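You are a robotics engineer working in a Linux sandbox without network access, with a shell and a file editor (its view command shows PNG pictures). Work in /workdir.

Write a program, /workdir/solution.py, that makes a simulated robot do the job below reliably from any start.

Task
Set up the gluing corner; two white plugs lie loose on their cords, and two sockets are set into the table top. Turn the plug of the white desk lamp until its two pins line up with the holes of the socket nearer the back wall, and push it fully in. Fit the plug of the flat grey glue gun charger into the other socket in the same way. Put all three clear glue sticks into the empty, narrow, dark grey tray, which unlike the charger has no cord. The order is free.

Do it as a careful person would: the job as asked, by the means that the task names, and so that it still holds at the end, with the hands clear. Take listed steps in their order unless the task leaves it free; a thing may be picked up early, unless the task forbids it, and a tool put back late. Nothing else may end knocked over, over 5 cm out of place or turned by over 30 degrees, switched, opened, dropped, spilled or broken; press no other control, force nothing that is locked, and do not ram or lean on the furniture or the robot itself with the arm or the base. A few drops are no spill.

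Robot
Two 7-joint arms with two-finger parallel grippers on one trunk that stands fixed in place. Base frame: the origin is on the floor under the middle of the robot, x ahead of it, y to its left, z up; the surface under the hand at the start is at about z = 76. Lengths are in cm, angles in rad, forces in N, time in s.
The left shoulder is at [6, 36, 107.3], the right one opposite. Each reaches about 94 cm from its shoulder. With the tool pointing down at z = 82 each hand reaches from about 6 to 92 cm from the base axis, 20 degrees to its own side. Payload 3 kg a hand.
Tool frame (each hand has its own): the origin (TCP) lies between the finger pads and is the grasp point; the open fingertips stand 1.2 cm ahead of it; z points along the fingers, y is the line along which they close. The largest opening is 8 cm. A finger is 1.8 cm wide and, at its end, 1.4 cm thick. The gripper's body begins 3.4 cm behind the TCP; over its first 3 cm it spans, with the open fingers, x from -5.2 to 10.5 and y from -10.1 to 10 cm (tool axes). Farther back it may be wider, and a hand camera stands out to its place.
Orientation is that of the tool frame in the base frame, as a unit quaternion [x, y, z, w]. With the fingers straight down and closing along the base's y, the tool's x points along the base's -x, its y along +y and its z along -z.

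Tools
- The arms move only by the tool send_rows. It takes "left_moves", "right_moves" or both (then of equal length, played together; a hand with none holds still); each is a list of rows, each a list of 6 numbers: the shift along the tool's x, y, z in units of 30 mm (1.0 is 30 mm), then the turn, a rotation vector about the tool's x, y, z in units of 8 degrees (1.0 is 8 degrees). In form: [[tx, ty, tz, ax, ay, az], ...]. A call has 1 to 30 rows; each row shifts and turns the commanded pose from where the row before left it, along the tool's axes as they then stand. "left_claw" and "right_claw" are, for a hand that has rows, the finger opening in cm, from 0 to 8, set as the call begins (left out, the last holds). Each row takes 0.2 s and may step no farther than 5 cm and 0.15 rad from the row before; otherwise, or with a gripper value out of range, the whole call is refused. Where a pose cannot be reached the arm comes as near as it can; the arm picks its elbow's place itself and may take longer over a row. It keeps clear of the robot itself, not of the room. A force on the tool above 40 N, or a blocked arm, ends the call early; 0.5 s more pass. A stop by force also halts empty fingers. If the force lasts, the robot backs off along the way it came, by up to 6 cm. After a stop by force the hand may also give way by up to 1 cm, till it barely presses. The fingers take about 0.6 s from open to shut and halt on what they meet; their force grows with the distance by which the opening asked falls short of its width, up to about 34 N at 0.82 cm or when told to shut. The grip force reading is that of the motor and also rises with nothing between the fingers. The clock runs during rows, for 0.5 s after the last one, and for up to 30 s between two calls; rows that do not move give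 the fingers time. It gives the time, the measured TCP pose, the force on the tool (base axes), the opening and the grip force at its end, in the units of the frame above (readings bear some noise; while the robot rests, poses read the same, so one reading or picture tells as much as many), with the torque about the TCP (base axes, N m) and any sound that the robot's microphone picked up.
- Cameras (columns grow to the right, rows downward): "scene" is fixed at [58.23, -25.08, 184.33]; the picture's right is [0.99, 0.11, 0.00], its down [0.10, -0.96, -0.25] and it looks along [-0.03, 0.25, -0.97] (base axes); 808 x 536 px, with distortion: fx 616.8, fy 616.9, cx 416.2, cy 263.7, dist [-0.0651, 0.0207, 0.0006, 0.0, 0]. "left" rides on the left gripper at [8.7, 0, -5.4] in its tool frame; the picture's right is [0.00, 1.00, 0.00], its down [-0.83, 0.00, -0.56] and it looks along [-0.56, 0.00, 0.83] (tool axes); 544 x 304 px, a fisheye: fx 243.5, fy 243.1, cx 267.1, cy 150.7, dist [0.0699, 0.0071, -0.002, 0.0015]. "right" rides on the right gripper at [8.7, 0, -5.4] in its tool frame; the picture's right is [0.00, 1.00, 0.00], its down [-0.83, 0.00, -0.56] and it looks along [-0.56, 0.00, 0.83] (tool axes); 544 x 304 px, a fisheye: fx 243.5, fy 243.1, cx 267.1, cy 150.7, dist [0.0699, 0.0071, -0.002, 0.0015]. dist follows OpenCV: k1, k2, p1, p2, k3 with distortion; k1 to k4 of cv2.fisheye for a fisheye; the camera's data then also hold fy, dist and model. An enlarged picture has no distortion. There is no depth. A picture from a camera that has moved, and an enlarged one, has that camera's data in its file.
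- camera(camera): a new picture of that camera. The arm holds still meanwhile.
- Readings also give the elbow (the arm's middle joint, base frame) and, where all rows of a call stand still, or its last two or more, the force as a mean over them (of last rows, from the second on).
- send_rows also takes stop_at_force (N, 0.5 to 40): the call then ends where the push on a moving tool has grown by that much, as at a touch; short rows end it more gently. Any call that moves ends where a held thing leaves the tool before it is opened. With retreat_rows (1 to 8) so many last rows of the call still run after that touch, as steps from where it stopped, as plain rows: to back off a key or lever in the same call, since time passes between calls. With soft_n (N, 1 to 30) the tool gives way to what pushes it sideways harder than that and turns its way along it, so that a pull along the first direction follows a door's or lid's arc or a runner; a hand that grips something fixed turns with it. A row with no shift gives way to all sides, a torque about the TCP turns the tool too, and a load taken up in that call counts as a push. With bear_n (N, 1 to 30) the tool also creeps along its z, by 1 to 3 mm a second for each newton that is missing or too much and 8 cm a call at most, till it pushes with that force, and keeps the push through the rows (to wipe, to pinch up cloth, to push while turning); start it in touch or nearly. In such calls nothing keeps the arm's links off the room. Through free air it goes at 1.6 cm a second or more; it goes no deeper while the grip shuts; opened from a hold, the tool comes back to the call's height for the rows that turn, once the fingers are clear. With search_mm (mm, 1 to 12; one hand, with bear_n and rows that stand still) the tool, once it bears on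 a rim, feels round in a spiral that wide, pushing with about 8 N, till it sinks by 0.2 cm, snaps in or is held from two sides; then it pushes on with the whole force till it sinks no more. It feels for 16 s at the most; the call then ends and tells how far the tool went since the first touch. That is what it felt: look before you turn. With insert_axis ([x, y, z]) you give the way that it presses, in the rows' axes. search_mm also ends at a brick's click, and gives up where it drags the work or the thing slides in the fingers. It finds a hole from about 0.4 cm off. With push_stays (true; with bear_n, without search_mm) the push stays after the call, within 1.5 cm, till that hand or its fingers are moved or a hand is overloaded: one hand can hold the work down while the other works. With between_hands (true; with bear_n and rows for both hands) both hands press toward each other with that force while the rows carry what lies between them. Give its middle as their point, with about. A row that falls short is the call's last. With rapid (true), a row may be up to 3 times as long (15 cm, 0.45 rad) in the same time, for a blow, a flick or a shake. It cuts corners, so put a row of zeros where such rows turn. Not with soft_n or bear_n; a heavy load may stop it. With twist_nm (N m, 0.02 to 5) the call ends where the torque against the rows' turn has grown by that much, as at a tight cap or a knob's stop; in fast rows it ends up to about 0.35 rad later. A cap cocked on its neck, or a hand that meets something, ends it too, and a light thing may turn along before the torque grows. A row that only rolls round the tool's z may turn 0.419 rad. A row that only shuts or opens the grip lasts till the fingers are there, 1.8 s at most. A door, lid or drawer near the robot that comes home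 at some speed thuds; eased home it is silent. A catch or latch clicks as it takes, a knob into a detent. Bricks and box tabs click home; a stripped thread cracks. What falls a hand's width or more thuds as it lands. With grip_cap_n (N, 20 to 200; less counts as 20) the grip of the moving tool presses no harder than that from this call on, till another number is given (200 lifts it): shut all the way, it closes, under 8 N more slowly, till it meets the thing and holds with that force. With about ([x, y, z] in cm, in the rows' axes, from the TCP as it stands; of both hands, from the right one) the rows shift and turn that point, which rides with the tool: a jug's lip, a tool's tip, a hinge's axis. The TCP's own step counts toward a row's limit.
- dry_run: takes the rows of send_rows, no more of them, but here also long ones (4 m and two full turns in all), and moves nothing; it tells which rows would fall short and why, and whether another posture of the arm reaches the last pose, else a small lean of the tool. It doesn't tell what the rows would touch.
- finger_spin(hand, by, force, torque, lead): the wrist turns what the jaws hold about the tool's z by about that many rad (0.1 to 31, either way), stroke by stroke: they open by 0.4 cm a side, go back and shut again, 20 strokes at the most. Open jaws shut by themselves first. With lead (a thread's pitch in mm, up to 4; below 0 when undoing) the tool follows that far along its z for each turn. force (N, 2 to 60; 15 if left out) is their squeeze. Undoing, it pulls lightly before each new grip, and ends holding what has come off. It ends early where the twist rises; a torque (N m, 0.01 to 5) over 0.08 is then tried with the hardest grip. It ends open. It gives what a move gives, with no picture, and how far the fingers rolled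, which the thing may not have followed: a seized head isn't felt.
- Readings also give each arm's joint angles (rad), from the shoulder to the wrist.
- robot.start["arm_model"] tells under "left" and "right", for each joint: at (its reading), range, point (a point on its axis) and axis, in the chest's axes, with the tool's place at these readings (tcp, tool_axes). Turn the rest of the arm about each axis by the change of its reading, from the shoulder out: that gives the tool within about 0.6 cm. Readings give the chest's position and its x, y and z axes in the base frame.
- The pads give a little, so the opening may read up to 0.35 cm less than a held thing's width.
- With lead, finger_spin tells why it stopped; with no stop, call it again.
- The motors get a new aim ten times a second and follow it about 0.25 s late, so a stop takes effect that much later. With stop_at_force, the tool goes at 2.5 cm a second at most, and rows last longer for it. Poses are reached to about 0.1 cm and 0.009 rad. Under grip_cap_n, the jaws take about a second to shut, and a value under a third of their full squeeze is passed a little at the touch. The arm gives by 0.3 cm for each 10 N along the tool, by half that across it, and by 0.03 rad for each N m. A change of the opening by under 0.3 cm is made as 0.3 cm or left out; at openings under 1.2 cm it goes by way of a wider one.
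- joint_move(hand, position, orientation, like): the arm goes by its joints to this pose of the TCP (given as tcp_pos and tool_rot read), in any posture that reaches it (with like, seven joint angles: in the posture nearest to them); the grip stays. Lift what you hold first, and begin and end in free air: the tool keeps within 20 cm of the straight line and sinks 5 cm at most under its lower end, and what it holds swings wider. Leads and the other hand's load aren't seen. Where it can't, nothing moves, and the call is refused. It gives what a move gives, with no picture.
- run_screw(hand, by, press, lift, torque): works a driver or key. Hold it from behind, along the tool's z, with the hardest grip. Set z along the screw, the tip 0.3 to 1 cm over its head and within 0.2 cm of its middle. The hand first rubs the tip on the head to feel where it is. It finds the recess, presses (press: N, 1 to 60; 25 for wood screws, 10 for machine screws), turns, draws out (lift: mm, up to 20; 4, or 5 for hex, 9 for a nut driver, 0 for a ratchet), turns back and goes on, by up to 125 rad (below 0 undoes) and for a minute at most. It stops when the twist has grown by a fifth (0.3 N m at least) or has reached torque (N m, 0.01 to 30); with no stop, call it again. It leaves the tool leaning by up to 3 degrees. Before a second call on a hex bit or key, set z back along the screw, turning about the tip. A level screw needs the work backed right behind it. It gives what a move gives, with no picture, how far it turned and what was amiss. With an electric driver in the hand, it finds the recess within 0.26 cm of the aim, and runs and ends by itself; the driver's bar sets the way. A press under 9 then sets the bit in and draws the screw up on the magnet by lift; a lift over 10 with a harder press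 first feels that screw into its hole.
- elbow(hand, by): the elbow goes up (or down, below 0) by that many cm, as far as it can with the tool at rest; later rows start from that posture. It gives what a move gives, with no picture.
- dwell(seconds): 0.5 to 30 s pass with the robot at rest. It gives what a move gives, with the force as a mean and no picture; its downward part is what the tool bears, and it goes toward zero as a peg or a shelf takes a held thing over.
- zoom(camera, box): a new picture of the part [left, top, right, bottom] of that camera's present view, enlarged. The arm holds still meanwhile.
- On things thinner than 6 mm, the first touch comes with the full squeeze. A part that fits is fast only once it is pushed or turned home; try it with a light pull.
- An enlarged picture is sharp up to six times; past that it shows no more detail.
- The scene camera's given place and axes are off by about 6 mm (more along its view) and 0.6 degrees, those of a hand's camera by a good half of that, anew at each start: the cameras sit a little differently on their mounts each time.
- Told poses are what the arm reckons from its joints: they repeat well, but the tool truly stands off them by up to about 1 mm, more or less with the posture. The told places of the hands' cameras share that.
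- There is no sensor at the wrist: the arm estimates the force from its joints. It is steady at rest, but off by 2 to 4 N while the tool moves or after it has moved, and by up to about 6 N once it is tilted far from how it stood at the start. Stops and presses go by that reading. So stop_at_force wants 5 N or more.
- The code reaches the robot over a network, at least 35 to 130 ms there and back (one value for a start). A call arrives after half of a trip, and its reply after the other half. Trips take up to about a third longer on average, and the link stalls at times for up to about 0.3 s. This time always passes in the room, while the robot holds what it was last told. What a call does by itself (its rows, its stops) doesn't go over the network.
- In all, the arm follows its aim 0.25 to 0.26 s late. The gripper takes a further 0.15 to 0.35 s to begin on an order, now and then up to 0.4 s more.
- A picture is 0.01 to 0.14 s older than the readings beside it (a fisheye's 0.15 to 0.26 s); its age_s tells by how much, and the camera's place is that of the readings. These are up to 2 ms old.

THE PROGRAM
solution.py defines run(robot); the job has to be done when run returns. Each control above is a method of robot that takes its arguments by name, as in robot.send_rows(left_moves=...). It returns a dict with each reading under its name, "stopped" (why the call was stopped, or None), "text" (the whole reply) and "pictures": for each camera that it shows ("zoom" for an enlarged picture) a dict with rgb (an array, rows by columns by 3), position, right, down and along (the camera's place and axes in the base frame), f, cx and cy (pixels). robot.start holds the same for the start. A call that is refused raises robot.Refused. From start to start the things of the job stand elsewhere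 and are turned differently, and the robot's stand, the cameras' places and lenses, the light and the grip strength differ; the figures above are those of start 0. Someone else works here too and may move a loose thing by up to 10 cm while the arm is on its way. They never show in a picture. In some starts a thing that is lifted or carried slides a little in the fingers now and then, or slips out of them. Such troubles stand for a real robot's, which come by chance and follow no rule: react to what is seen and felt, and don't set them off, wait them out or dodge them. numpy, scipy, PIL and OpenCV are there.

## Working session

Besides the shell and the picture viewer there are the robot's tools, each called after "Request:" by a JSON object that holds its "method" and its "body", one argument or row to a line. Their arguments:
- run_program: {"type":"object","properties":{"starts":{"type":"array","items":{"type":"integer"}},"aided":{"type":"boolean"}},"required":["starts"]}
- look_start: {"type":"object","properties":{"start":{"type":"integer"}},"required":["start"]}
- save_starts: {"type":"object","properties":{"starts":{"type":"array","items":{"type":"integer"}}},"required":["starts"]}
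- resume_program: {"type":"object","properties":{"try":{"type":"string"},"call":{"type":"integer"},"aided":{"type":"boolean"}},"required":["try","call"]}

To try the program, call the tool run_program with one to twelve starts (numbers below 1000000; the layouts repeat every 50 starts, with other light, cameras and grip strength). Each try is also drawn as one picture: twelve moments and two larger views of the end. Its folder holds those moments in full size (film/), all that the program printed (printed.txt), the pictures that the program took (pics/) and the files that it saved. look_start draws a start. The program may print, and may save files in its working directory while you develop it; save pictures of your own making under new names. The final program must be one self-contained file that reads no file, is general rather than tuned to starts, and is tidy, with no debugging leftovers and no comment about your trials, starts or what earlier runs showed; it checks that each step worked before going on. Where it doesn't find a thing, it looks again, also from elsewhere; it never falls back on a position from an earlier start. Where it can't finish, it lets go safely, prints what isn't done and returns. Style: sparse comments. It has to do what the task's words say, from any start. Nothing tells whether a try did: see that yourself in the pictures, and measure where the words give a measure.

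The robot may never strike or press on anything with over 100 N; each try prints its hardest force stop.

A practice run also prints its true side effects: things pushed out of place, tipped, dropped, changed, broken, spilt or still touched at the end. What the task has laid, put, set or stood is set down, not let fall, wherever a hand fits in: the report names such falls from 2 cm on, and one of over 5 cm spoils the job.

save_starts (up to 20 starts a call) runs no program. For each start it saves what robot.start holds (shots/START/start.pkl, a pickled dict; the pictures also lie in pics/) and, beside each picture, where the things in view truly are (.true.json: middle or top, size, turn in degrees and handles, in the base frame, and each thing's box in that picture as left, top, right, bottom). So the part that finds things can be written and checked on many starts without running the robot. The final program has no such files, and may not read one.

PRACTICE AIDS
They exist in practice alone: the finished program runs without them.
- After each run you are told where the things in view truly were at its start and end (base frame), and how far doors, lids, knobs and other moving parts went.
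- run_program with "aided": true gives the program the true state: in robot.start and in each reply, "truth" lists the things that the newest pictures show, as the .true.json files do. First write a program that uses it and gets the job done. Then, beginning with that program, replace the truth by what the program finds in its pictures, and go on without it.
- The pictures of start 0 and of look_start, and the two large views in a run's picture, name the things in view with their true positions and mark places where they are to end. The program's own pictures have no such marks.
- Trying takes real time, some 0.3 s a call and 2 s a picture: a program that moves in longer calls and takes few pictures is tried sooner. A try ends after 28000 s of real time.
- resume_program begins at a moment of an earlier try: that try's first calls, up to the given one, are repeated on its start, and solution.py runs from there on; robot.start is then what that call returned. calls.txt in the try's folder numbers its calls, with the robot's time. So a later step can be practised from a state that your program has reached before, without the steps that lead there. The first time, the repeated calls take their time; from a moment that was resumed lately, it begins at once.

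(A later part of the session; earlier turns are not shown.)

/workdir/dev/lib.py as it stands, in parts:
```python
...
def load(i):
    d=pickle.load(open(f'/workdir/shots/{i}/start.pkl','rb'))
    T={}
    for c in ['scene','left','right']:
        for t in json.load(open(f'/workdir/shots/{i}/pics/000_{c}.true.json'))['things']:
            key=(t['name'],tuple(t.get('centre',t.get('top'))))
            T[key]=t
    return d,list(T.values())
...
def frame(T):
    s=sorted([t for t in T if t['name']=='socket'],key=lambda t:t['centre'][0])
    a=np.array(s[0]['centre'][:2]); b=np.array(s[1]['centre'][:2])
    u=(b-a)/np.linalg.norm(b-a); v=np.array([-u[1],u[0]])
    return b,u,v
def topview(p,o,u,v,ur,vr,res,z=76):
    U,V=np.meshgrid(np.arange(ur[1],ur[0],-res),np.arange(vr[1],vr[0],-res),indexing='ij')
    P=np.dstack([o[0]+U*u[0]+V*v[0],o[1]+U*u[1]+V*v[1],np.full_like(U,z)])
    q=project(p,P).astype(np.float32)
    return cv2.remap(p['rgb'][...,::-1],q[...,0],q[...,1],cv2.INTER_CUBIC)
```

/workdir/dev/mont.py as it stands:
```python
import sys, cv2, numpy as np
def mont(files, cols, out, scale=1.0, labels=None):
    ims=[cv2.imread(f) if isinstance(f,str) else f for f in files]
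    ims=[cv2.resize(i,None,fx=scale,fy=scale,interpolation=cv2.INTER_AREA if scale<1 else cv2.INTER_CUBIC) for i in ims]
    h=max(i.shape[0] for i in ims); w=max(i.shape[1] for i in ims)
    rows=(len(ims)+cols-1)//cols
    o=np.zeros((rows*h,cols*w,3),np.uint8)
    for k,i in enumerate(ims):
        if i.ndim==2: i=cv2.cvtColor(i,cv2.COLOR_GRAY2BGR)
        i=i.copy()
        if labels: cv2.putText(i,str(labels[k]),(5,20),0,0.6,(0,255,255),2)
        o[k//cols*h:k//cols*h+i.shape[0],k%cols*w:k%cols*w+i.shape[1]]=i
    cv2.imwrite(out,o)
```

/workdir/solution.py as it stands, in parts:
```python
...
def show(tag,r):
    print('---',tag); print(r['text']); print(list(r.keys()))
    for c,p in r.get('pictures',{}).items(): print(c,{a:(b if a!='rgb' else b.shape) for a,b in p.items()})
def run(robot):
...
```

View /workdir/dev/a.png

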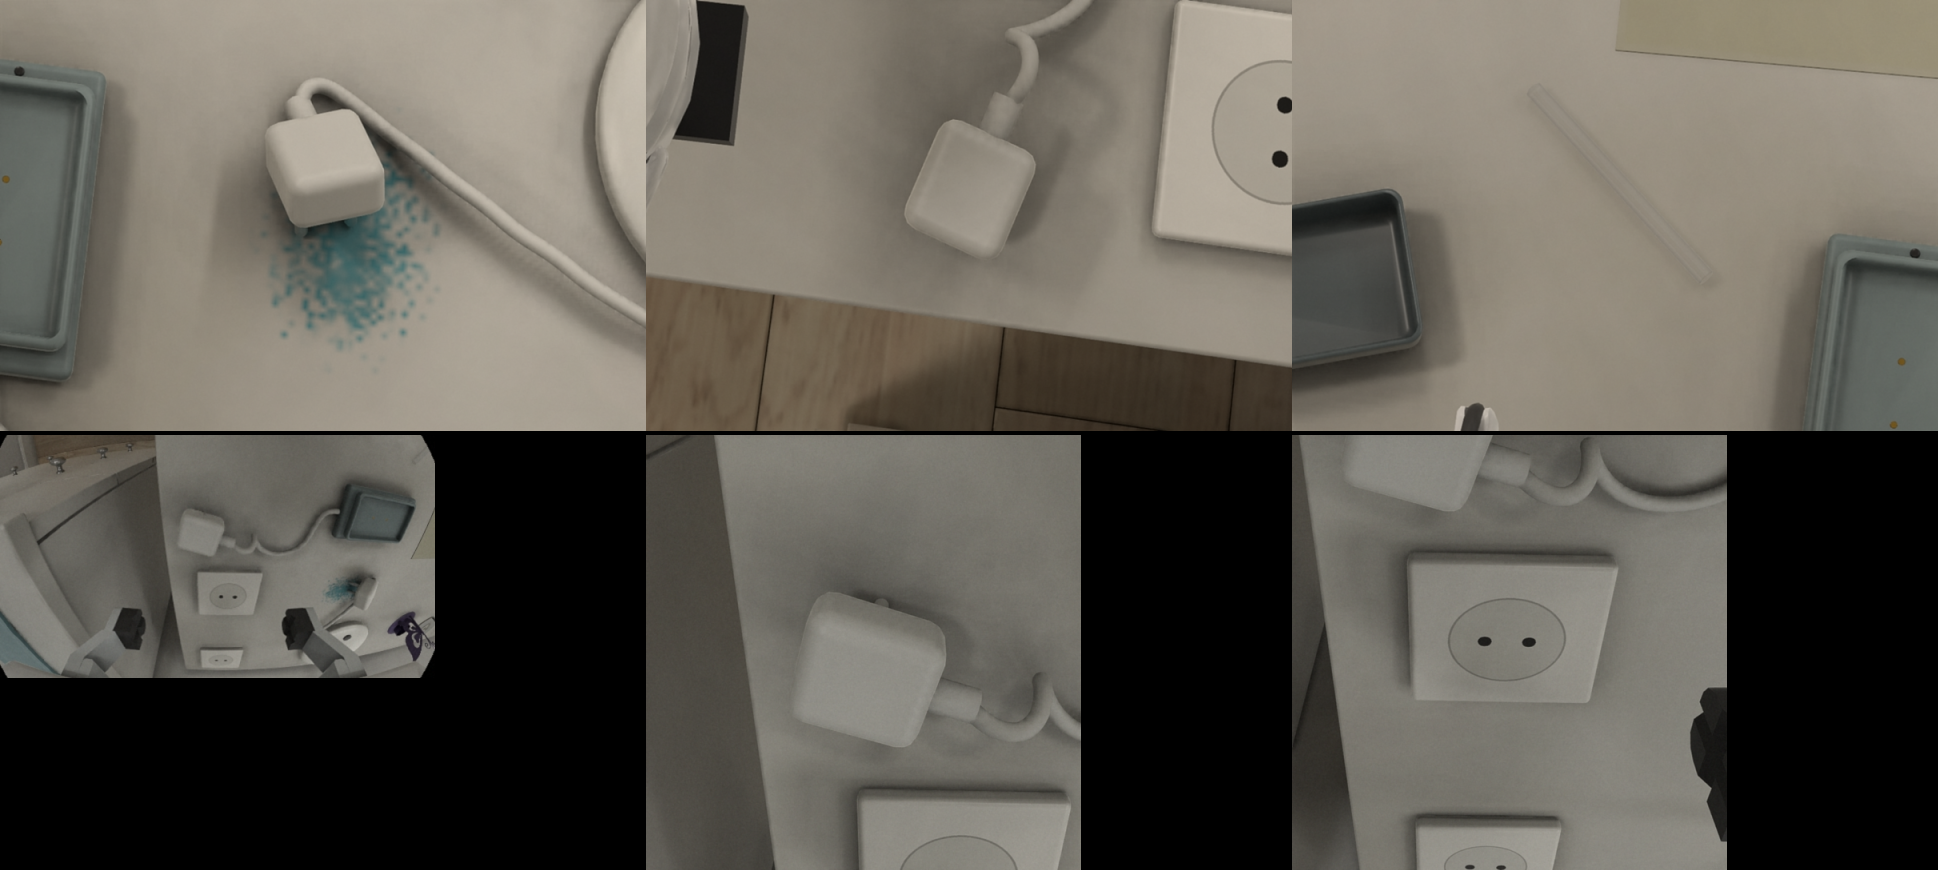

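```bash
cd /workdir; python3 - <<'E'
import sys; sys.path.insert(0,'/workdir/dev')
from lib import *
from mont import mont
S=np.array([6,-36,107.3])
def margin(p,z):
    d=S-p+20.7*z   # from the joint-7 point to the shoulder
    a=d@z; r=np.linalg.norm(d-a*z)
    return 71.94-np.hypot(a,r-8.8)
rows=[]
for i in range(50):
    d,T=load(i)
    o,u,v=frame(T)
    u3=np.r_[u,0]
    out=[]
    for th in (0,15,25,35,45,55):
        t=np.radians(th); z=np.sin(t)*u3+[0,0,-np.cos(t)]
        out.append(round(margin(np.r_[o,78.9]-0.8*u3,z),1))
    lp=[t for t in T if t['name']=='craft lamp plug'][0]
    c=np.array(lp['centre']); rad=np.degrees(np.arctan2(c[1]+36,c[0]-6))
    rel=(lp['yaw']+90-rad+90)%180-90
    rows.append((np.linalg.norm(o-S[:2]),i,round(np.degrees(np.arctan2(u[1],u[0]))),out,round(np.linalg.norm(c[:2]-S[:2]),1),round(rel)))
for r in sorted(rows): print('%.1f'%r[0],*[str(x).replace('np.float64','') for x in r[1:]])
ims=[]
for i,z in ((27,76),(27,88),(1,88),(9,88)):
    d,T=load(i); o,u,v=frame(T)
    im=topview(d['pictures']['scene'],o,u,v,(-90,20),(-60,60),0.2,z)
    for k in range(-90,21,10): cv2.line(im,(0,int((20-k)/.2)),(600,int((20-k)/.2)),(0,0,255) if k==0 else (0,160,0),1)
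    for k in range(-60,61,10): cv2.line(im,(int((60-k)/.2),0),(int((60-k)/.2),550),(0,0,255) if k==0 else (0,160,0),1)
    ims.append(im)
mont(ims,2,'dev/a.png',1.0,['27 z76','27 z88','1 z88','9 z88'])
E
```

```text
76.0 15 -44 [(5.0), (8.9), (10.9), (12.3), (13.2), (13.6)] 69.4 58
76.7 35 -41 [(4.3), (8.1), (10.1), (11.5), (12.4), (12.8)] 83.8 39
76.9 3 -47 [(4.1), (7.6), (9.5), (10.8), (11.7), (12.1)] 74.7 -53
77.7 41 -39 [(3.3), (7.2), (9.3), (10.7), (11.6), (12.1)] 73.6 -33
77.8 24 -40 [(3.2), (7.1), (9.1), (10.5), (11.4), (11.9)] 76.9 -5
77.9 45 -41 [(3.1), (7.2), (9.3), (10.8), (11.7), (12.0)] 86.9 35
78.8 19 -39 [(2.2), (6.1), (8.1), (9.6), (10.5), (11.0)] 75.5 21
81.3 18 -42 [(-0.4), (3.1), (4.9), (6.3), (7.2), (7.7)] 78.4 -66
81.6 26 -40 [(-0.7), (2.9), (4.7), (6.1), (7.0), (7.5)] 84.9 -43
82.0 37 -41 [(-1.1), (2.5), (4.3), (5.7), (6.6), (7.1)] 77.3 -21
82.1 23 -38 [(-1.2), (2.4), (4.2), (5.6), (6.5), (7.1)] 78.2 58
82.4 11 -50 [(-1.5), (1.9), (3.7), (5.0), (5.9), (6.4)] 91.7 17
82.7 8 -40 [(-1.7), (2.1), (4.1), (5.5), (6.5), (7.0)] 89.4 -43
82.9 44 -42 [(-1.9), (1.9), (3.9), (5.4), (6.4), (6.9)] 89.0 63
83.3 9 -39 [(-2.3), (1.6), (3.6), (5.1), (6.0), (6.5)] 90.1 36
84.0 38 -38 [(-3.0), (0.6), (2.6), (4.0), (5.0), (5.5)] 86.0 -73
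84.4 6 -40 [(-3.4), (0.3), (2.2), (3.6), (4.5), (5.1)] 80.3 48
84.5 16 -40 [(-3.5), (-0.0), (1.8), (3.2), (4.2), (4.7)] 81.9 -47
84.6 17 -4 [(-3.4), (1.2), (3.5), (5.1), (5.9), (5.8)] 64.7 -13
84.6 28 -40 [(-3.6), (0.3), (2.3), (3.9), (4.8), (5.3)] 88.3 56
84.9 47 -6 [(-3.8), (0.8), (3.2), (4.8), (5.6), (5.5)] 81.3 63
85.1 36 -2 [(-4.0), (0.6), (3.0), (4.6), (5.4), (5.4)] 73.2 -17
85.2 7 -38 [(-4.2), (-0.5), (1.4), (2.8), (3.8), (4.3)] 79.1 68
85.2 22 -3 [(-4.1), (0.5), (2.9), (4.5), (5.3), (5.2)] 75.6 47
85.7 2 -7 [(-4.6), (-0.1), (2.2), (3.9), (4.7), (4.9)] 88.3 -81
85.8 48 -4 [(-4.7), (-0.1), (2.3), (3.9), (4.7), (4.7)] 72.2 -9
86.5 34 -46 [(-5.5), (-2.1), (-0.3), (1.0), (1.9), (2.4)] 79.2 57
86.5 39 -2 [(-5.4), (-0.8), (1.5), (3.2), (4.0), (4.0)] 77.1 -42
86.8 25 -2 [(-5.6), (-1.0), (1.3), (3.0), (3.8), (3.7)] 84.0 -49
86.9 13 -5 [(-5.8), (-1.2), (1.2), (2.8), (3.7), (3.7)] 76.2 8
87.5 21 -4 [(-6.3), (-1.8), (0.5), (2.1), (3.0), (3.2)] 76.6 69
87.6 33 -1 [(-6.5), (-1.8), (0.6), (2.2), (3.0), (2.9)] 74.4 46
87.7 27 -6 [(-6.6), (-2.0), (0.4), (2.0), (2.9), (2.9)] 75.0 5
88.3 1 -41 [(-7.3), (-3.9), (-2.0), (-0.7), (0.3), (0.8)] 90.2 84
88.6 31 -4 [(-7.4), (-2.8), (-0.4), (1.2), (2.1), (2.1)] 82.2 -64
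88.8 14 2 [(-7.6), (-3.0), (-0.6), (1.1), (1.9), (1.9)] 73.3 41
89.0 42 -4 [(-7.9), (-3.3), (-1.0), (0.7), (1.6), (1.7)] 80.5 -41
89.2 30 -4 [(-8.1), (-3.5), (-1.2), (0.5), (1.4), (1.5)] 84.1 46
89.3 0 -1 [(-8.2), (-3.6), (-1.3), (0.4), (1.3), (1.4)] 77.0 79
89.5 20 1 [(-8.4), (-3.7), (-1.3), (0.3), (1.2), (1.2)] 82.4 -76
89.7 32 -2 [(-8.5), (-4.0), (-1.7), (-0.0), (0.9), (1.1)] 96.2 4
89.9 40 0 [(-8.7), (-4.1), (-1.7), (-0.1), (0.8), (0.9)] 76.8 -55
90.0 43 -6 [(-8.9), (-4.3), (-2.0), (-0.3), (0.6), (0.8)] 78.0 70
90.2 4 1 [(-9.0), (-4.3), (-1.9), (-0.3), (0.6), (0.6)] 82.2 -64
90.3 12 -4 [(-9.2), (-4.6), (-2.3), (-0.6), (0.3), (0.4)] 89.1 16
90.5 5 3 [(-9.3), (-4.7), (-2.3), (-0.7), (0.2), (0.3)] 83.3 -27
90.5 46 -1 [(-9.3), (-4.7), (-2.3), (-0.6), (0.2), (0.2)] 79.8 63
90.7 10 2 [(-9.5), (-4.9), (-2.5), (-0.8), (0.0), (0.0)] 78.8 -84
91.0 29 2 [(-9.8), (-5.2), (-2.8), (-1.1), (-0.3), (-0.2)] 86.2 60
91.3 49 4 [(-10.2), (-5.5), (-3.1), (-1.5), (-0.6), (-0.5)] 81.0 -22
```

View /workdir/dev/a.png

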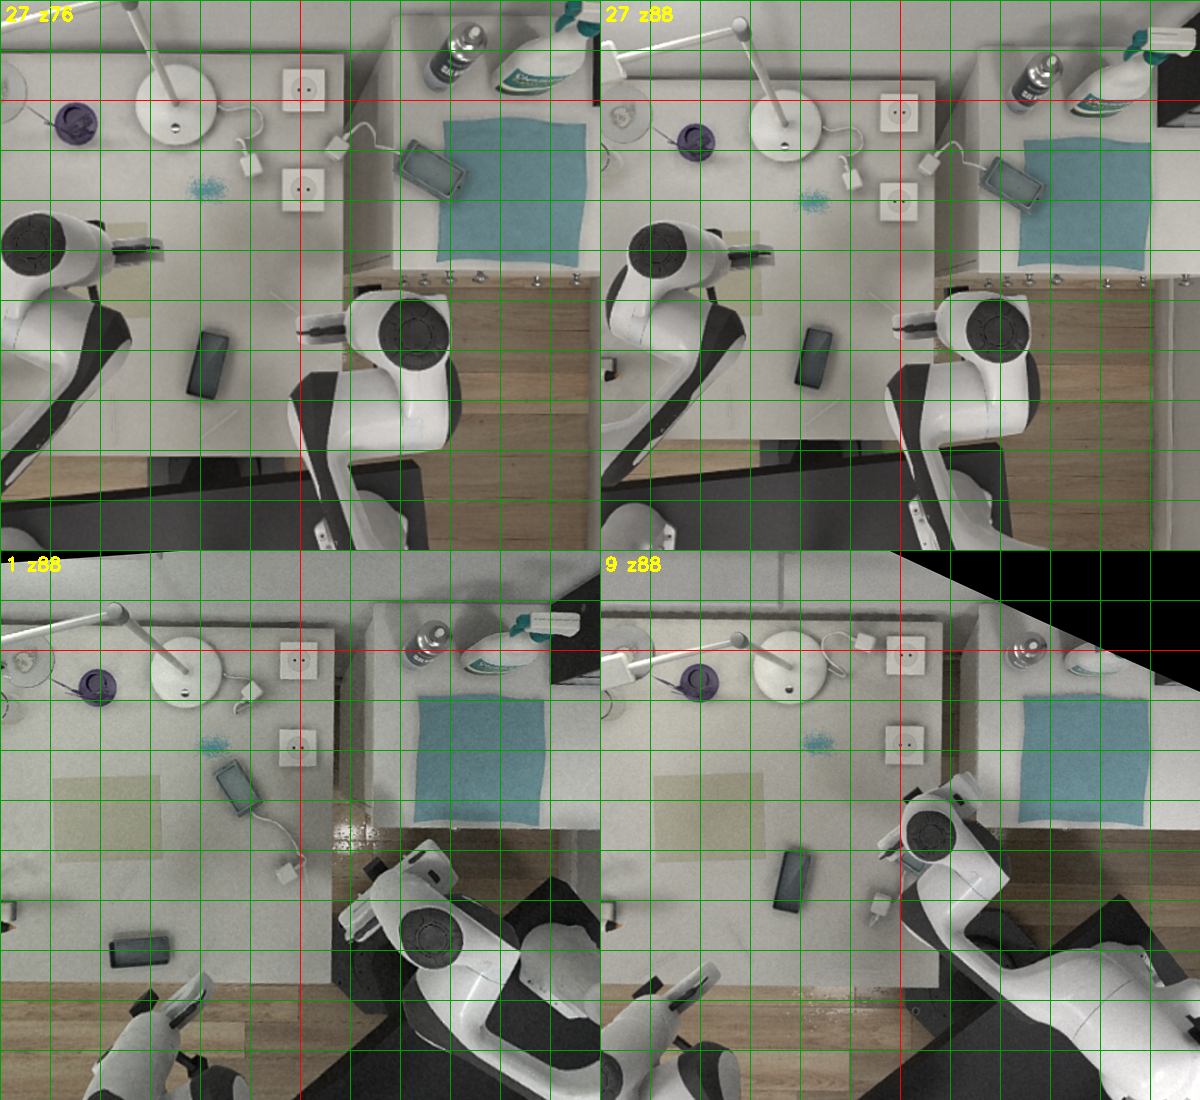

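```bash
cd /workdir; cat > dev/core0.py <<'E'
import numpy as np, pickle, time, cv2
from scipy.spatial.transform import Rotation as Rot
UP=np.array([0.,0,1])
def unit(a):
    a=np.asarray(a,float); return a/np.linalg.norm(a)
def rotv(v): return Rot.from_rotvec(v).as_matrix()
def logm(R): return Rot.from_matrix(R).as_rotvec()
def dirv(deg): return np.array([np.cos(np.radians(deg)),np.sin(np.radians(deg)),0])
def tool(xdir,pitch=0):
    "tool x along xdir (horizontal), fingers leaning toward xdir by pitch degrees"
    t=np.radians(pitch); x=unit(xdir)
    z=np.sin(t)*x-np.cos(t)*UP; xx=np.cos(t)*x+np.sin(t)*UP
    return np.column_stack([xx,np.cross(z,xx),z])
def project(p,P):
    P=np.asarray(P,float)
    d=P-np.asarray(p['position'])
    x=d@np.asarray(p['right']); y=d@np.asarray(p['down']); z=d@np.asarray(p['along'])
    m=p.get('model'); k=p.get('dist')
    if m=='fisheye':
        r=np.hypot(x,y); th=np.arctan2(r,z)
        td=th*(1+k[0]*th**2+k[1]*th**4+k[2]*th**6+k[3]*th**8)
        s=td/np.maximum(r,1e-9); a=x*s; b=y*s
    else:
        a=x/z; b=y/z
        if m=='radial':
            r2=a*a+b*b; g=1+k[0]*r2+k[1]*r2**2+k[4]*r2**3
            a,b=a*g+2*k[2]*a*b+k[3]*(r2+2*a*a), b*g+k[2]*(r2+2*b*b)+2*k[3]*a*b
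    return np.stack([p['f']*a+p['cx'],p.get('fy',p['f'])*b+p['cy']],-1)
class Rig:
    def __init__(s,robot):
        s.robot=robot; s.st=dict(robot.start); s.truth=robot.start.get('truth'); s.n=0
        s.lens={c:dict(p) for c,p in robot.start.get('pictures',{}).items()}
    def pose(s,h): return np.array(s.st[h+'_tcp_pos']),Rot.from_quat(s.st[h+'_tool_rot']).as_matrix()
    def call(s,name,**k):
        r=getattr(s.robot,name)(**k)
        if 'clock' in r: s.st.update(r)
        if r.get('truth'): s.truth=r['truth']
        return r
    def say(s,h,tag,r=None):
        st=s.st
        print(f"[{st['clock']}] {tag}: p {st[h+'_tcp_pos']} q {st[h+'_tool_rot']} F {st[h+'_ft_force']} T {st[h+'_wrist_torque']} gap {st[h+'_finger_gap']} grip {st[h+'_gripper_force']} j {st[h+'_joint angles']}", r['stopped'] if r else '')
        if r:
            ex=[l for l in r['text'].split('\n') if not l.startswith(('left_','right_','chest','clock','right joints','left joints'))]
            if ex: print('     ',ex)
    def rows(s,h,p,R,step=4.0,turn=0.13,w=None):
        p0,R0=s.pose(h)
        if w is None: w=logm(R0.T@R)
        n=int(max(1,np.ceil(np.linalg.norm(p-p0)/step),np.ceil(np.linalg.norm(w)/turn)))
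        out=[]
        for k in range(n):
            Rk=R0@rotv(w*k/n)
            out.append(list(np.r_[Rk.T@(p-p0)/n/3,np.degrees(w/n)/8]))
        return [[float(x) for x in r] for r in out]
    def go(s,h,p,R=None,claw=None,step=4.0,turn=0.13,w=None,tag='go',**k):
        p=np.asarray(p,float)
        if R is None: R=s.pose(h)[1]
        rows=s.rows(h,p,R,step,turn,w)
        if claw is not None: k[h+'_claw']=claw
        for i in range(0,len(rows),30):
            r=s.call('send_rows',**{h+'_moves':rows[i:i+30]},**k)
            if r['stopped']: break
        pp,RR=s.pose(h)
        s.say(h,f"{tag} err {np.round(pp-p,2)} {np.degrees(np.linalg.norm(logm(RR.T@R))):.1f}deg",r)
        return r
    def grip(s,h,claw,**k):
        r=s.call('send_rows',**{h+'_moves':[[0]*6],h+'_claw':claw},**k); s.say(h,f'grip {claw}',r); return r
    def snap(s,c): return s.call('camera',camera=c)['pictures'][c]
    def cam(s,c):
        p=dict(s.lens[c])
        if c!='scene':
            t,R=s.pose(c)
            p['position']=t+R@[8.66,0,-5.35]; p['right']=R[:,1]; p['down']=R@[-0.827,0,-0.5622]; p['along']=R@[-0.5622,0,0.827]
        return p
    def zoom(s,c,P,half):
        u,v=project(s.cam(c),P)
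        a=1.5 if c=='scene' else 1
        W,H=(808,536) if c=='scene' else (544,304)
        u=np.clip(u,half*a,W-half*a); v=np.clip(v,half,H-half)
        return s.call('zoom',camera=c,box=[int(u-half*a),int(v-half),int(u+half*a),int(v+half)])['pictures']['zoom']
    def true(s,name):
        return [t for t in s.truth if t['name']==name and 'centre' in t]
    def tell(s,P):
        s.zoom('scene',P,45)
        for t in s.truth:
            if 'centre' in t and (t['name'].endswith('plug') or t['name'].endswith('charger')): print('    TRUE',t['name'],t['centre'],t['yaw'],t['tilt'])
E
cat > dev/e1.py <<'E'
def run(robot):
    g=Rig(robot); h='right'
    pl=g.true('glue gun charger plug')[0]; c=np.array(pl['centre'])
    so=sorted(g.true('socket'),key=lambda t:t['centre'][0]); near=np.array(so[0]['centre']); far=np.array(so[1]['centre'])
    u=unit(far-near); 
    R=tool(dirv(pl['yaw']-90)*1)   # camera on the cord side
    if R[1,0]>0: R=tool(-dirv(pl['yaw']-90))
    R=tool(dirv(pl['yaw']+90))
    g.go(h,[c[0],c[1],88],R,claw=6)
    g.zoom(h,c,70)
    g.go(h,[c[0],c[1],79.2],R)
    g.zoom(h,c,100)
    g.grip(h,0)
    g.zoom(h,c,100)
    g.go(h,[c[0],c[1],85],R)
    g.tell(c)
    R=tool(-u)
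    g.go(h,[c[0],c[1],85],R)
    g.tell(c)
    g.snap(h); g.zoom(h,[c[0],c[1],84],100)
    # side view
    L=tool(dirv(90),-50)
    g.go('left',[c[0],c[1]+22,92],L,claw=8)
    g.snap('left'); g.zoom('left',[c[0],c[1],84],45); g.zoom('left',[c[0],c[1],92],130)
    R2=tool(dirv(90))
    g.go(h,[c[0],c[1],85],R2)
    g.zoom('left',[c[0],c[1],84],45); g.zoom('left',[c[0],c[1],92],130)
    g.go(h,[c[0],c[1],85],R)
    g.go('left',[53,21,98],tool([-1,0,0]))
    g.go(h,[c[0],c[1],79.25],R)
    g.tell(c)
    g.grip(h,5)
    g.tell(c)
    g.call('dwell',seconds=3)
    g.tell(c)
    g.grip(h,0)
    g.go(h,[c[0],c[1],82],R)
    g.go(h,[near[0],near[1],81],R)
    g.tell(near); g.zoom(h,near,100)
    g.go(h,[near[0],near[1],77.5],R,step=0.2,stop_at_force=6)
    g.tell(near); g.zoom(h,near,100)
    r=g.call('send_rows',right_moves=[[0]*6]*3,bear_n=28,search_mm=4); g.say(h,'search',r)
    g.tell(near); g.zoom(h,near,100)
    g.grip(h,6)
    g.go(h,[near[0],near[1],90],R)
    g.tell(near); g.zoom(h,near,70)
E
cat dev/core0.py dev/e1.py > solution.py
```

```text
(no output)
```

Request:
{"method": "run_program", "body": {
  "starts": [0],
  "aided": true
}}

```text
start 0: the program ran to its end; ended at 48 s after 42 calls; force stops 0; side effects: none; picture: runs/005_start0/film.png
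truly, at the start (base frame, cm): glue gun charger plug middle [63.4, -22.7, 78.1], turned 162.0 degrees; socket middle [74.4, -19.5, 75.8], turned -92.0 degrees; craft lamp plug middle [73.6, 0.9, 77.8], turned -162.0 degrees; socket middle [93.9, -20.0, 75.8], turned -92.0 degrees; hot glue stick middle [43.5, 25.6, 76.3], turned -43.0 degrees; glue stick tray top [37.3, -0.1, 76.2], turned -163.0 degrees; hot glue stick middle [50.6, 6.0, 76.3], turned 138.0 degrees; hot glue stick middle [32.9, 17.2, 76.3], turned 34.0 degrees; silicone glue mat middle [59.2, 23.5, 76.1], turned -89.0 degrees; glue gun charger cord middle [65.2, -13.7, 77.2]; glue gun charger middle [61.9, -1.2, 77.0], turned -92.0 degrees; glue gun trigger middle [39.1, 47.1, 83.6], slid to -0.0 (shut 0.0, open 0.8); cordless glue gun middle [39.1, 45.2, 82.4], turned -92.0 degrees; glue stick tray middle [37.3, -0.1, 76.9], turned -163.0 degrees; lamp arm middle [86.4, 26.9, 117.2], turned to -60.0 degrees (shut -60.0, open 60.0); plain butterfly candle holder middle [88.6, 25.1, 81.4], turned -100.0 degrees
truly, at the end (base frame, cm): glue gun charger plug middle [74.3, -19.5, 78.3], turned 88.0 degrees; socket middle [74.4, -19.5, 75.8], turned -92.0 degrees; craft lamp plug middle [73.5, 0.9, 77.8], turned -161.0 degrees; socket middle [93.9, -20.0, 75.8], turned -92.0 degrees; hot glue stick middle [43.5, 25.6, 76.3], turned -43.0 degrees; glue stick tray top [37.3, -0.1, 76.2], turned -163.0 degrees; hot glue stick middle [50.6, 6.0, 76.3], turned 138.0 degrees; hot glue stick middle [32.9, 17.2, 76.3], turned 34.0 degrees; glue gun charger cord middle [81.2, -18.5, 77.4]; glue gun charger middle [81.6, -7.5, 77.0], turned -108.0 degrees; silicone glue mat middle [59.2, 23.5, 76.1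], turned -89.0 degrees; craft lamp cord middle [81.4, 0.4, 76.8]; silver spray paint middle [91.8, -43.0, 95.8], turned -92.0 degrees; lamp key middle [86.7, 5.2, 78.0], slid to -0.0 (shut 0.0, open 0.2); craft lamp middle [91.5, 5.1, 95.9], turned -92.0 degrees; glue stick tray middle [37.3, -0.1, 76.9], turned -163.0 degrees
truly, parts that move: glue gun trigger slides from 0 (shut) to 8 (open) mm: -0 at the start, -0 to -0 on the way, -0 at the end; lamp arm turns from -60 (shut) to 60 (open) degrees: -60 at the start, -60 to -60 on the way, -60 at the end; lamp key slides from 0 (shut) to 2 (open) mm: -0 at the start, -0 to -0 on the way, -0 at the end
04 -0.01 -0.07] 0.3deg: p [63.36, -22.71, 81.93] q [0.011, 1.0, -0.002, 0.0] F [1.4, -0.7, 0.1] T [0.14, 0.24, 0.11] gap 3.64 grip 34.1 j [0.332, 0.515, -0.101, 2.066, 0.087, 0.564, 0.192] None
[34.3] go err [0.01 0.03 0.05] 0.4deg: p [74.41, -19.47, 81.05] q [0.011, 1.0, 0.003, 0.0] F [1.2, -1.1, 0.3] T [0.04, 0.02, -0.02] gap 3.64 grip 33.8 j [0.305, 0.813, -0.082, 1.546, 0.093, 0.784, 0.206] None
    TRUE glue gun charger plug [74.1, -19.4, 79.9] 87.0 13
    TRUE craft lamp plug [73.5, 0.9, 77.8] -161.0 36
    TRUE glue gun charger [81.6, -7.5, 77.0] -108.0 0
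[36.7] go err [0.   0.05 2.6 ] 0.4deg: p [74.4, -19.45, 80.1] q [0.011, 1.0, 0.003, 0.0] F [0.8, 1.0, 0.8] T [-0.18, 0.23, -0.02] gap 3.64 grip 34.1 j [0.304, 0.831, -0.08, 1.541, 0.094, 0.771, 0.206] stopped in row 8 (right hand): the force on the tool changed by as much as was asked; the commanded pose now lies on the row's line, as far along as the tool got
      ["stopped in row 8 (right hand): the force on the tool changed by as much as was asked; the commanded pose now lies on the row's line, as far along as the tool got"]
    TRUE glue gun charger plug [74.1, -19.4, 78.9] 87.0 13
    TRUE craft lamp plug [73.5, 0.9, 77.8] -161.0 36
    TRUE glue gun charger [81.6, -7.5, 77.0] -108.0 0
[44.9] search: p [74.69, -19.51, 79.34] q [0.012, 1.0, 0.002, -0.028] F [4.6, -0.7, 1.5] T [-0.2, 0.41, 0.03] gap 3.6 grip 32.8 j [0.288, 0.878, -0.07, 1.459, 0.096, 0.86, 0.202] stopped in row 3 (right hand): it sank and bears again, or is held from two sides; the commanded pose is now the measured one
      ['the right tool went since the first touch: [0.29, -0.06, -0.75]', 'stopped in row 3 (right hand): it sank and bears again, or is held from two sides; the commanded pose is now the measured one']
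    TRUE glue gun charger plug [74.2, -19.5, 78.3] 88.0 5
    TRUE craft lamp plug [73.5, 0.9, 77.8] -161.0 36
    TRUE glue gun charger [81.6, -7.5, 77.0] -108.0 0
[46.4] grip 6: p [74.67, -19.5, 79.34] q [0.012, 1.0, 0.003, -0.023] F [1.0, -0.1, 0.5] T [-0.03, 0.06, 0.09] gap 6.0 grip 0.0 j [0.29, 0.874, -0.07, 1.47, 0.096, 0.845, 0.202] None
[47.7] go err [ 0.1  -0.09  0.11] 0.4deg: p [74.5, -19.59, 90.11] q [0.013, 1.0, 0.002, -0.003] F [1.6, -0.1, 1.2] T [0.03, 0.26, 0.03] gap 6.0 grip 0.0 j [0.304, 0.667, -0.086, 1.543, 0.072, 0.939, 0.22] None
    TRUE glue gun charger plug [74.3, -19.5, 78.3] 88.0 2
    TRUE craft lamp plug [73.5, 0.9, 77.8] -161.0 36
    TRUE glue gun charger [81.6, -7.5, 77.0] -108.0 0
```

```bash
cd /workdir; cut -c1-250 runs/005_start0/printed.txt | head -60; ls runs/005_start0/pics/*.png | xargs -n1 basename | tr '\n' ' '; cat > dev/mm.py <<'E'
import sys,glob; sys.path.insert(0,'/workdir/dev')
from mont import mont
run=glob.glob(f'/workdir/runs/{sys.argv[1]}*')[0]
cols=int(sys.argv[2]); sc=float(sys.argv[3]); ids=sys.argv[4:]
f=[glob.glob(f'{run}/pics/{int(i):03d}_*.png')[0] for i in ids]
mont(f,cols,'/workdir/dev/a.png',sc,ids)
E
```

```text
[2.6] go err [-0.02  0.03  0.05] 0.4deg: p [63.38, -22.67, 88.05] q [-0.589, 0.808, 0.001, 0.003] F [0.9, -0.5, 1.5] T [-0.01, 0.09, 0.06] gap 6.0 grip 0.0 j [0.103, 0.389, 0.126, 2.077, -0.07, 0.675, -0.986] None
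[4.0] go err [ 0.05 -0.03 -0.01] 0.4deg: p [63.45, -22.73, 79.19] q [-0.588, 0.809, -0.001, -0.003] F [1.6, -0.2, 1.4] T [0.06, 0.08, 0.0] gap 6.0 grip 0.2 j [0.124, 0.579, 0.098, 2.047, -0.117, 0.524, -0.948] None
[6.0] grip 0: p [63.42, -22.77, 79.17] q [-0.587, 0.809, -0.001, -0.003] F [1.7, -1.0, 2.1] T [0.11, 0.12, 0.01] gap 3.6 grip 34.0 j [0.124, 0.579, 0.098, 2.049, -0.117, 0.522, -0.948] None
[7.4] go err [-0.02  0.02  0.02] 0.1deg: p [63.38, -22.68, 85.02] q [-0.588, 0.809, 0.001, 0.0] F [0.1, 0.5, -0.4] T [-0.17, 0.04, 0.13] gap 3.6 grip 33.9 j [0.103, 0.452, 0.124, 2.073, -0.091, 0.623, -0.969] None
    TRUE glue gun charger plug [63.4, -22.7, 84.0] 162.0 1
    TRUE craft lamp plug [73.6, 0.9, 77.8] -162.0 36
    TRUE glue gun charger [62.1, -2.0, 77.8] -92.0 8
[10.1] go err [-0.03 -0.06 -0.05] 0.3deg: p [63.37, -22.76, 84.95] q [0.014, 1.0, 0.001, -0.002] F [0.8, 0.3, -2.5] T [-0.05, 0.15, 0.1] gap 3.6 grip 34.4 j [0.325, 0.452, -0.098, 2.073, 0.077, 0.623, 0.202] None
    TRUE glue gun charger plug [63.4, -22.7, 83.9] 89.0 1
    TRUE craft lamp plug [73.6, 0.9, 77.8] -162.0 36
    TRUE glue gun charger [68.4, -8.7, 77.9] -91.0 8
[14.0] go err [-0.06  0.03  0.02] 0.3deg: p [63.34, -0.67, 92.02] q [0.641, 0.64, -0.298, 0.301] F [-1.6, 1.1, -0.8] T [-0.08, -0.1, 0.06] gap 8.0 grip 0.0 j [0.0, 0.565, 0.513, 1.895, 1.037, 0.618, -2.018] None
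[17.4] go err [0.07 0.05 0.02] 0.2deg: p [63.47, -22.65, 85.02] q [0.706, 0.708, 0.001, 0.001] F [0.8, -0.2, -1.6] T [0.1, 0.08, 0.11] gap 3.6 grip 34.0 j [0.628, 0.489, -0.4, 2.065, 0.307, 0.644, 1.59] None
[20.7] go err [ 0.02 -0.08  0.  ] 0.6deg: p [63.42, -22.78, 85.0] q [0.018, 1.0, -0.001, 0.0] F [1.0, 0.4, -0.8] T [-0.2, 0.17, -0.04] gap 3.6 grip 34.4 j [0.342, 0.452, -0.113, 2.073, 0.084, 0.62, 0.208] None
[24.2] go err [0.17 0.03 0.08] 0.4deg: p [53.17, 21.03, 98.08] q [0.001, 1.0, 0.003, 0.001] F [-0.5, -1.0, -1.3] T [0.08, -0.19, -0.2] gap 8.0 grip 0.1 j [0.222, -0.037, 0.087, 2.363, -0.003, 0.815, 0.309] None
[25.2] go err [-0.03 -0.02  0.03] 0.3deg: p [63.37, -22.72, 79.28] q [0.011, 1.0, -0.001, 0.001] F [0.3, -0.7, 0.7] T [0.0, -0.01, 0.03] gap 3.6 grip 33.5 j [0.326, 0.574, -0.094, 2.056, 0.098, 0.513, 0.185] None
    TRUE glue gun charger plug [63.4, -22.7, 78.2] 89.0 1
    TRUE craft lamp plug [73.6, 0.9, 77.8] -162.0 36
    TRUE glue gun charger [77.2, -10.2, 77.6] -130.0 4
[26.4] grip 5: p [63.36, -22.72, 79.27] q [0.011, 1.0, -0.002, 0.001] F [1.0, -0.2, 1.0] T [0.01, 0.06, 0.05] gap 5.0 grip 0.0 j [0.326, 0.574, -0.094, 2.056, 0.098, 0.513, 0.185] None
    TRUE glue gun charger plug [63.1, -23.0, 78.1] 86.0 13
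    TRUE craft lamp plug [73.6, 0.9, 77.8] -162.0 36
    TRUE glue gun charger [77.2, -10.2, 77.6] -130.0 4
    TRUE glue gun charger plug [63.1, -23.0, 78.1] 86.0 13
    TRUE craft lamp plug [73.6, 0.9, 77.8] -162.0 36
    TRUE glue gun charger [77.2, -10.2, 77.6] -130.0 4
[32.2] grip 0: p [63.36, -22.73, 79.26] q [0.012, 1.0, -0.001, 0.001] F [1.2, -0.4, 1.2] T [0.01, 0.08, 0.04] gap 3.64 grip 34.1 j [0.326, 0.574, -0.094, 2.056, 0.098, 0.513, 0.185] None
[33.1] go err [-0.04 -0.01 -0.07] 0.3deg: p [63.36, -22.71, 81.93] q [0.011, 1.0, -0.002, 0.0] F [1.4, -0.7, 0.1] T [0.14, 0.24, 0.11] gap 3.64 grip 34.1 j [0.332, 0.515, -0.101, 2.066, 0.087, 0.564, 0.192] None
[34.3] go err [0.01 0.03 0.05] 0.4deg: p [74.41, -19.47, 81.05] q [0.011, 1.0, 0.003, 0.0] F [1.2, -1.1, 0.3] T [0.04, 0.02, -0.02] gap 3.64 grip 33.8 j [0.305, 0.813, -0.082, 1.546, 0.093, 0.784, 0.206] None
    TRUE glue gun charger plug [74.1, -19.4, 79.9] 87.0 13
    TRUE craft lamp plug [73.5, 0.9, 77.8] -161.0 36
    TRUE glue gun charger [81.6, -7.5, 77.0] -108.0 0
[36.7] go err [0.   0.05 2.6 ] 0.4deg: p [74.4, -19.45, 80.1] q [0.011, 1.0, 0.003, 0.0] F [0.8, 1.0, 0.8] T [-0.18, 0.23, -0.02] gap 3.64 grip 34.1 j [0.304, 0.831, -0.08, 1.541, 0.094, 0.771, 0.206] stopped in row 8 (right hand): the force on the t
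      ["stopped in row 8 (right hand): the force on the tool changed by as much as was asked; the commanded pose now lies on the row's line, as far along as the tool got"]
    TRUE glue gun charger plug [74.1, -19.4, 78.9] 87.0 13
    TRUE craft lamp plug [73.5, 0.9, 77.8] -161.0 36
    TRUE glue gun charger [81.6, -7.5, 77.0] -108.0 0
[44.9] search: p [74.69, -19.51, 79.34] q [0.012, 1.0, 0.002, -0.028] F [4.6, -0.7, 1.5] T [-0.2, 0.41, 0.03] gap 3.6 grip 32.8 j [0.288, 0.878, -0.07, 1.459, 0.096, 0.86, 0.202] stopped in row 3 (right hand): it sank and bears again, or is held from
      ['the right tool went since the first touch: [0.29, -0.06, -0.75]', 'stopped in row 3 (right hand): it sank and bears again, or is held from two sides; the commanded pose is now the measured one']
    TRUE glue gun charger plug [74.2, -19.5, 78.3] 88.0 5
    TRUE craft lamp plug [73.5, 0.9, 77.8] -161.0 36
    TRUE glue gun charger [81.6, -7.5, 77.0] -108.0 0
[46.4] grip 6: p [74.67, -19.5, 79.34] q [0.012, 1.0, 0.003, -0.023] F [1.0, -0.1, 0.5] T [-0.03, 0.06, 0.09] gap 6.0 grip 0.0 j [0.29, 0.874, -0.07, 1.47, 0.096, 0.845, 0.202] None
[47.7] go err [ 0.1  -0.09  0.11] 0.4deg: p [74.5, -19.59, 90.11] q [0.013, 1.0, 0.002, -0.003] F [1.6, -0.1, 1.2] T [0.03, 0.26, 0.03] gap 6.0 grip 0.0 j [0.304, 0.667, -0.086, 1.543, 0.072, 0.939, 0.22] None
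    TRUE glue gun charger plug [74.3, -19.5, 78.3] 88.0 2
    TRUE craft lamp plug [73.5, 0.9, 77.8] -161.0 36
    TRUE glue gun charger [81.6, -7.5, 77.0] -108.0 0
000_left.png 000_right.png 000_scene.png 002_zoom.png 004_zoom.png 007_zoom.png 009_zoom.png 011_zoom.png 012_right.png 013_zoom.png 016_left.png 017_zoom.png 018_zoom.png 020_zoom.png 021_zoom.png 026_zoom.png 029_zoom.png 031_zoom.png 036_zoom.png 037_zoom.png 039_zoom.png 040_zoom.png 043_zoom.png 044_zoom.png 047_zoom.png 048_zoom.png 
```

```bash
cd /workdir; python3 dev/mm.py 005 4 0.8 7 13 17 18 20 21 11 26 29 39 43 48
```

```text
(no output)
```

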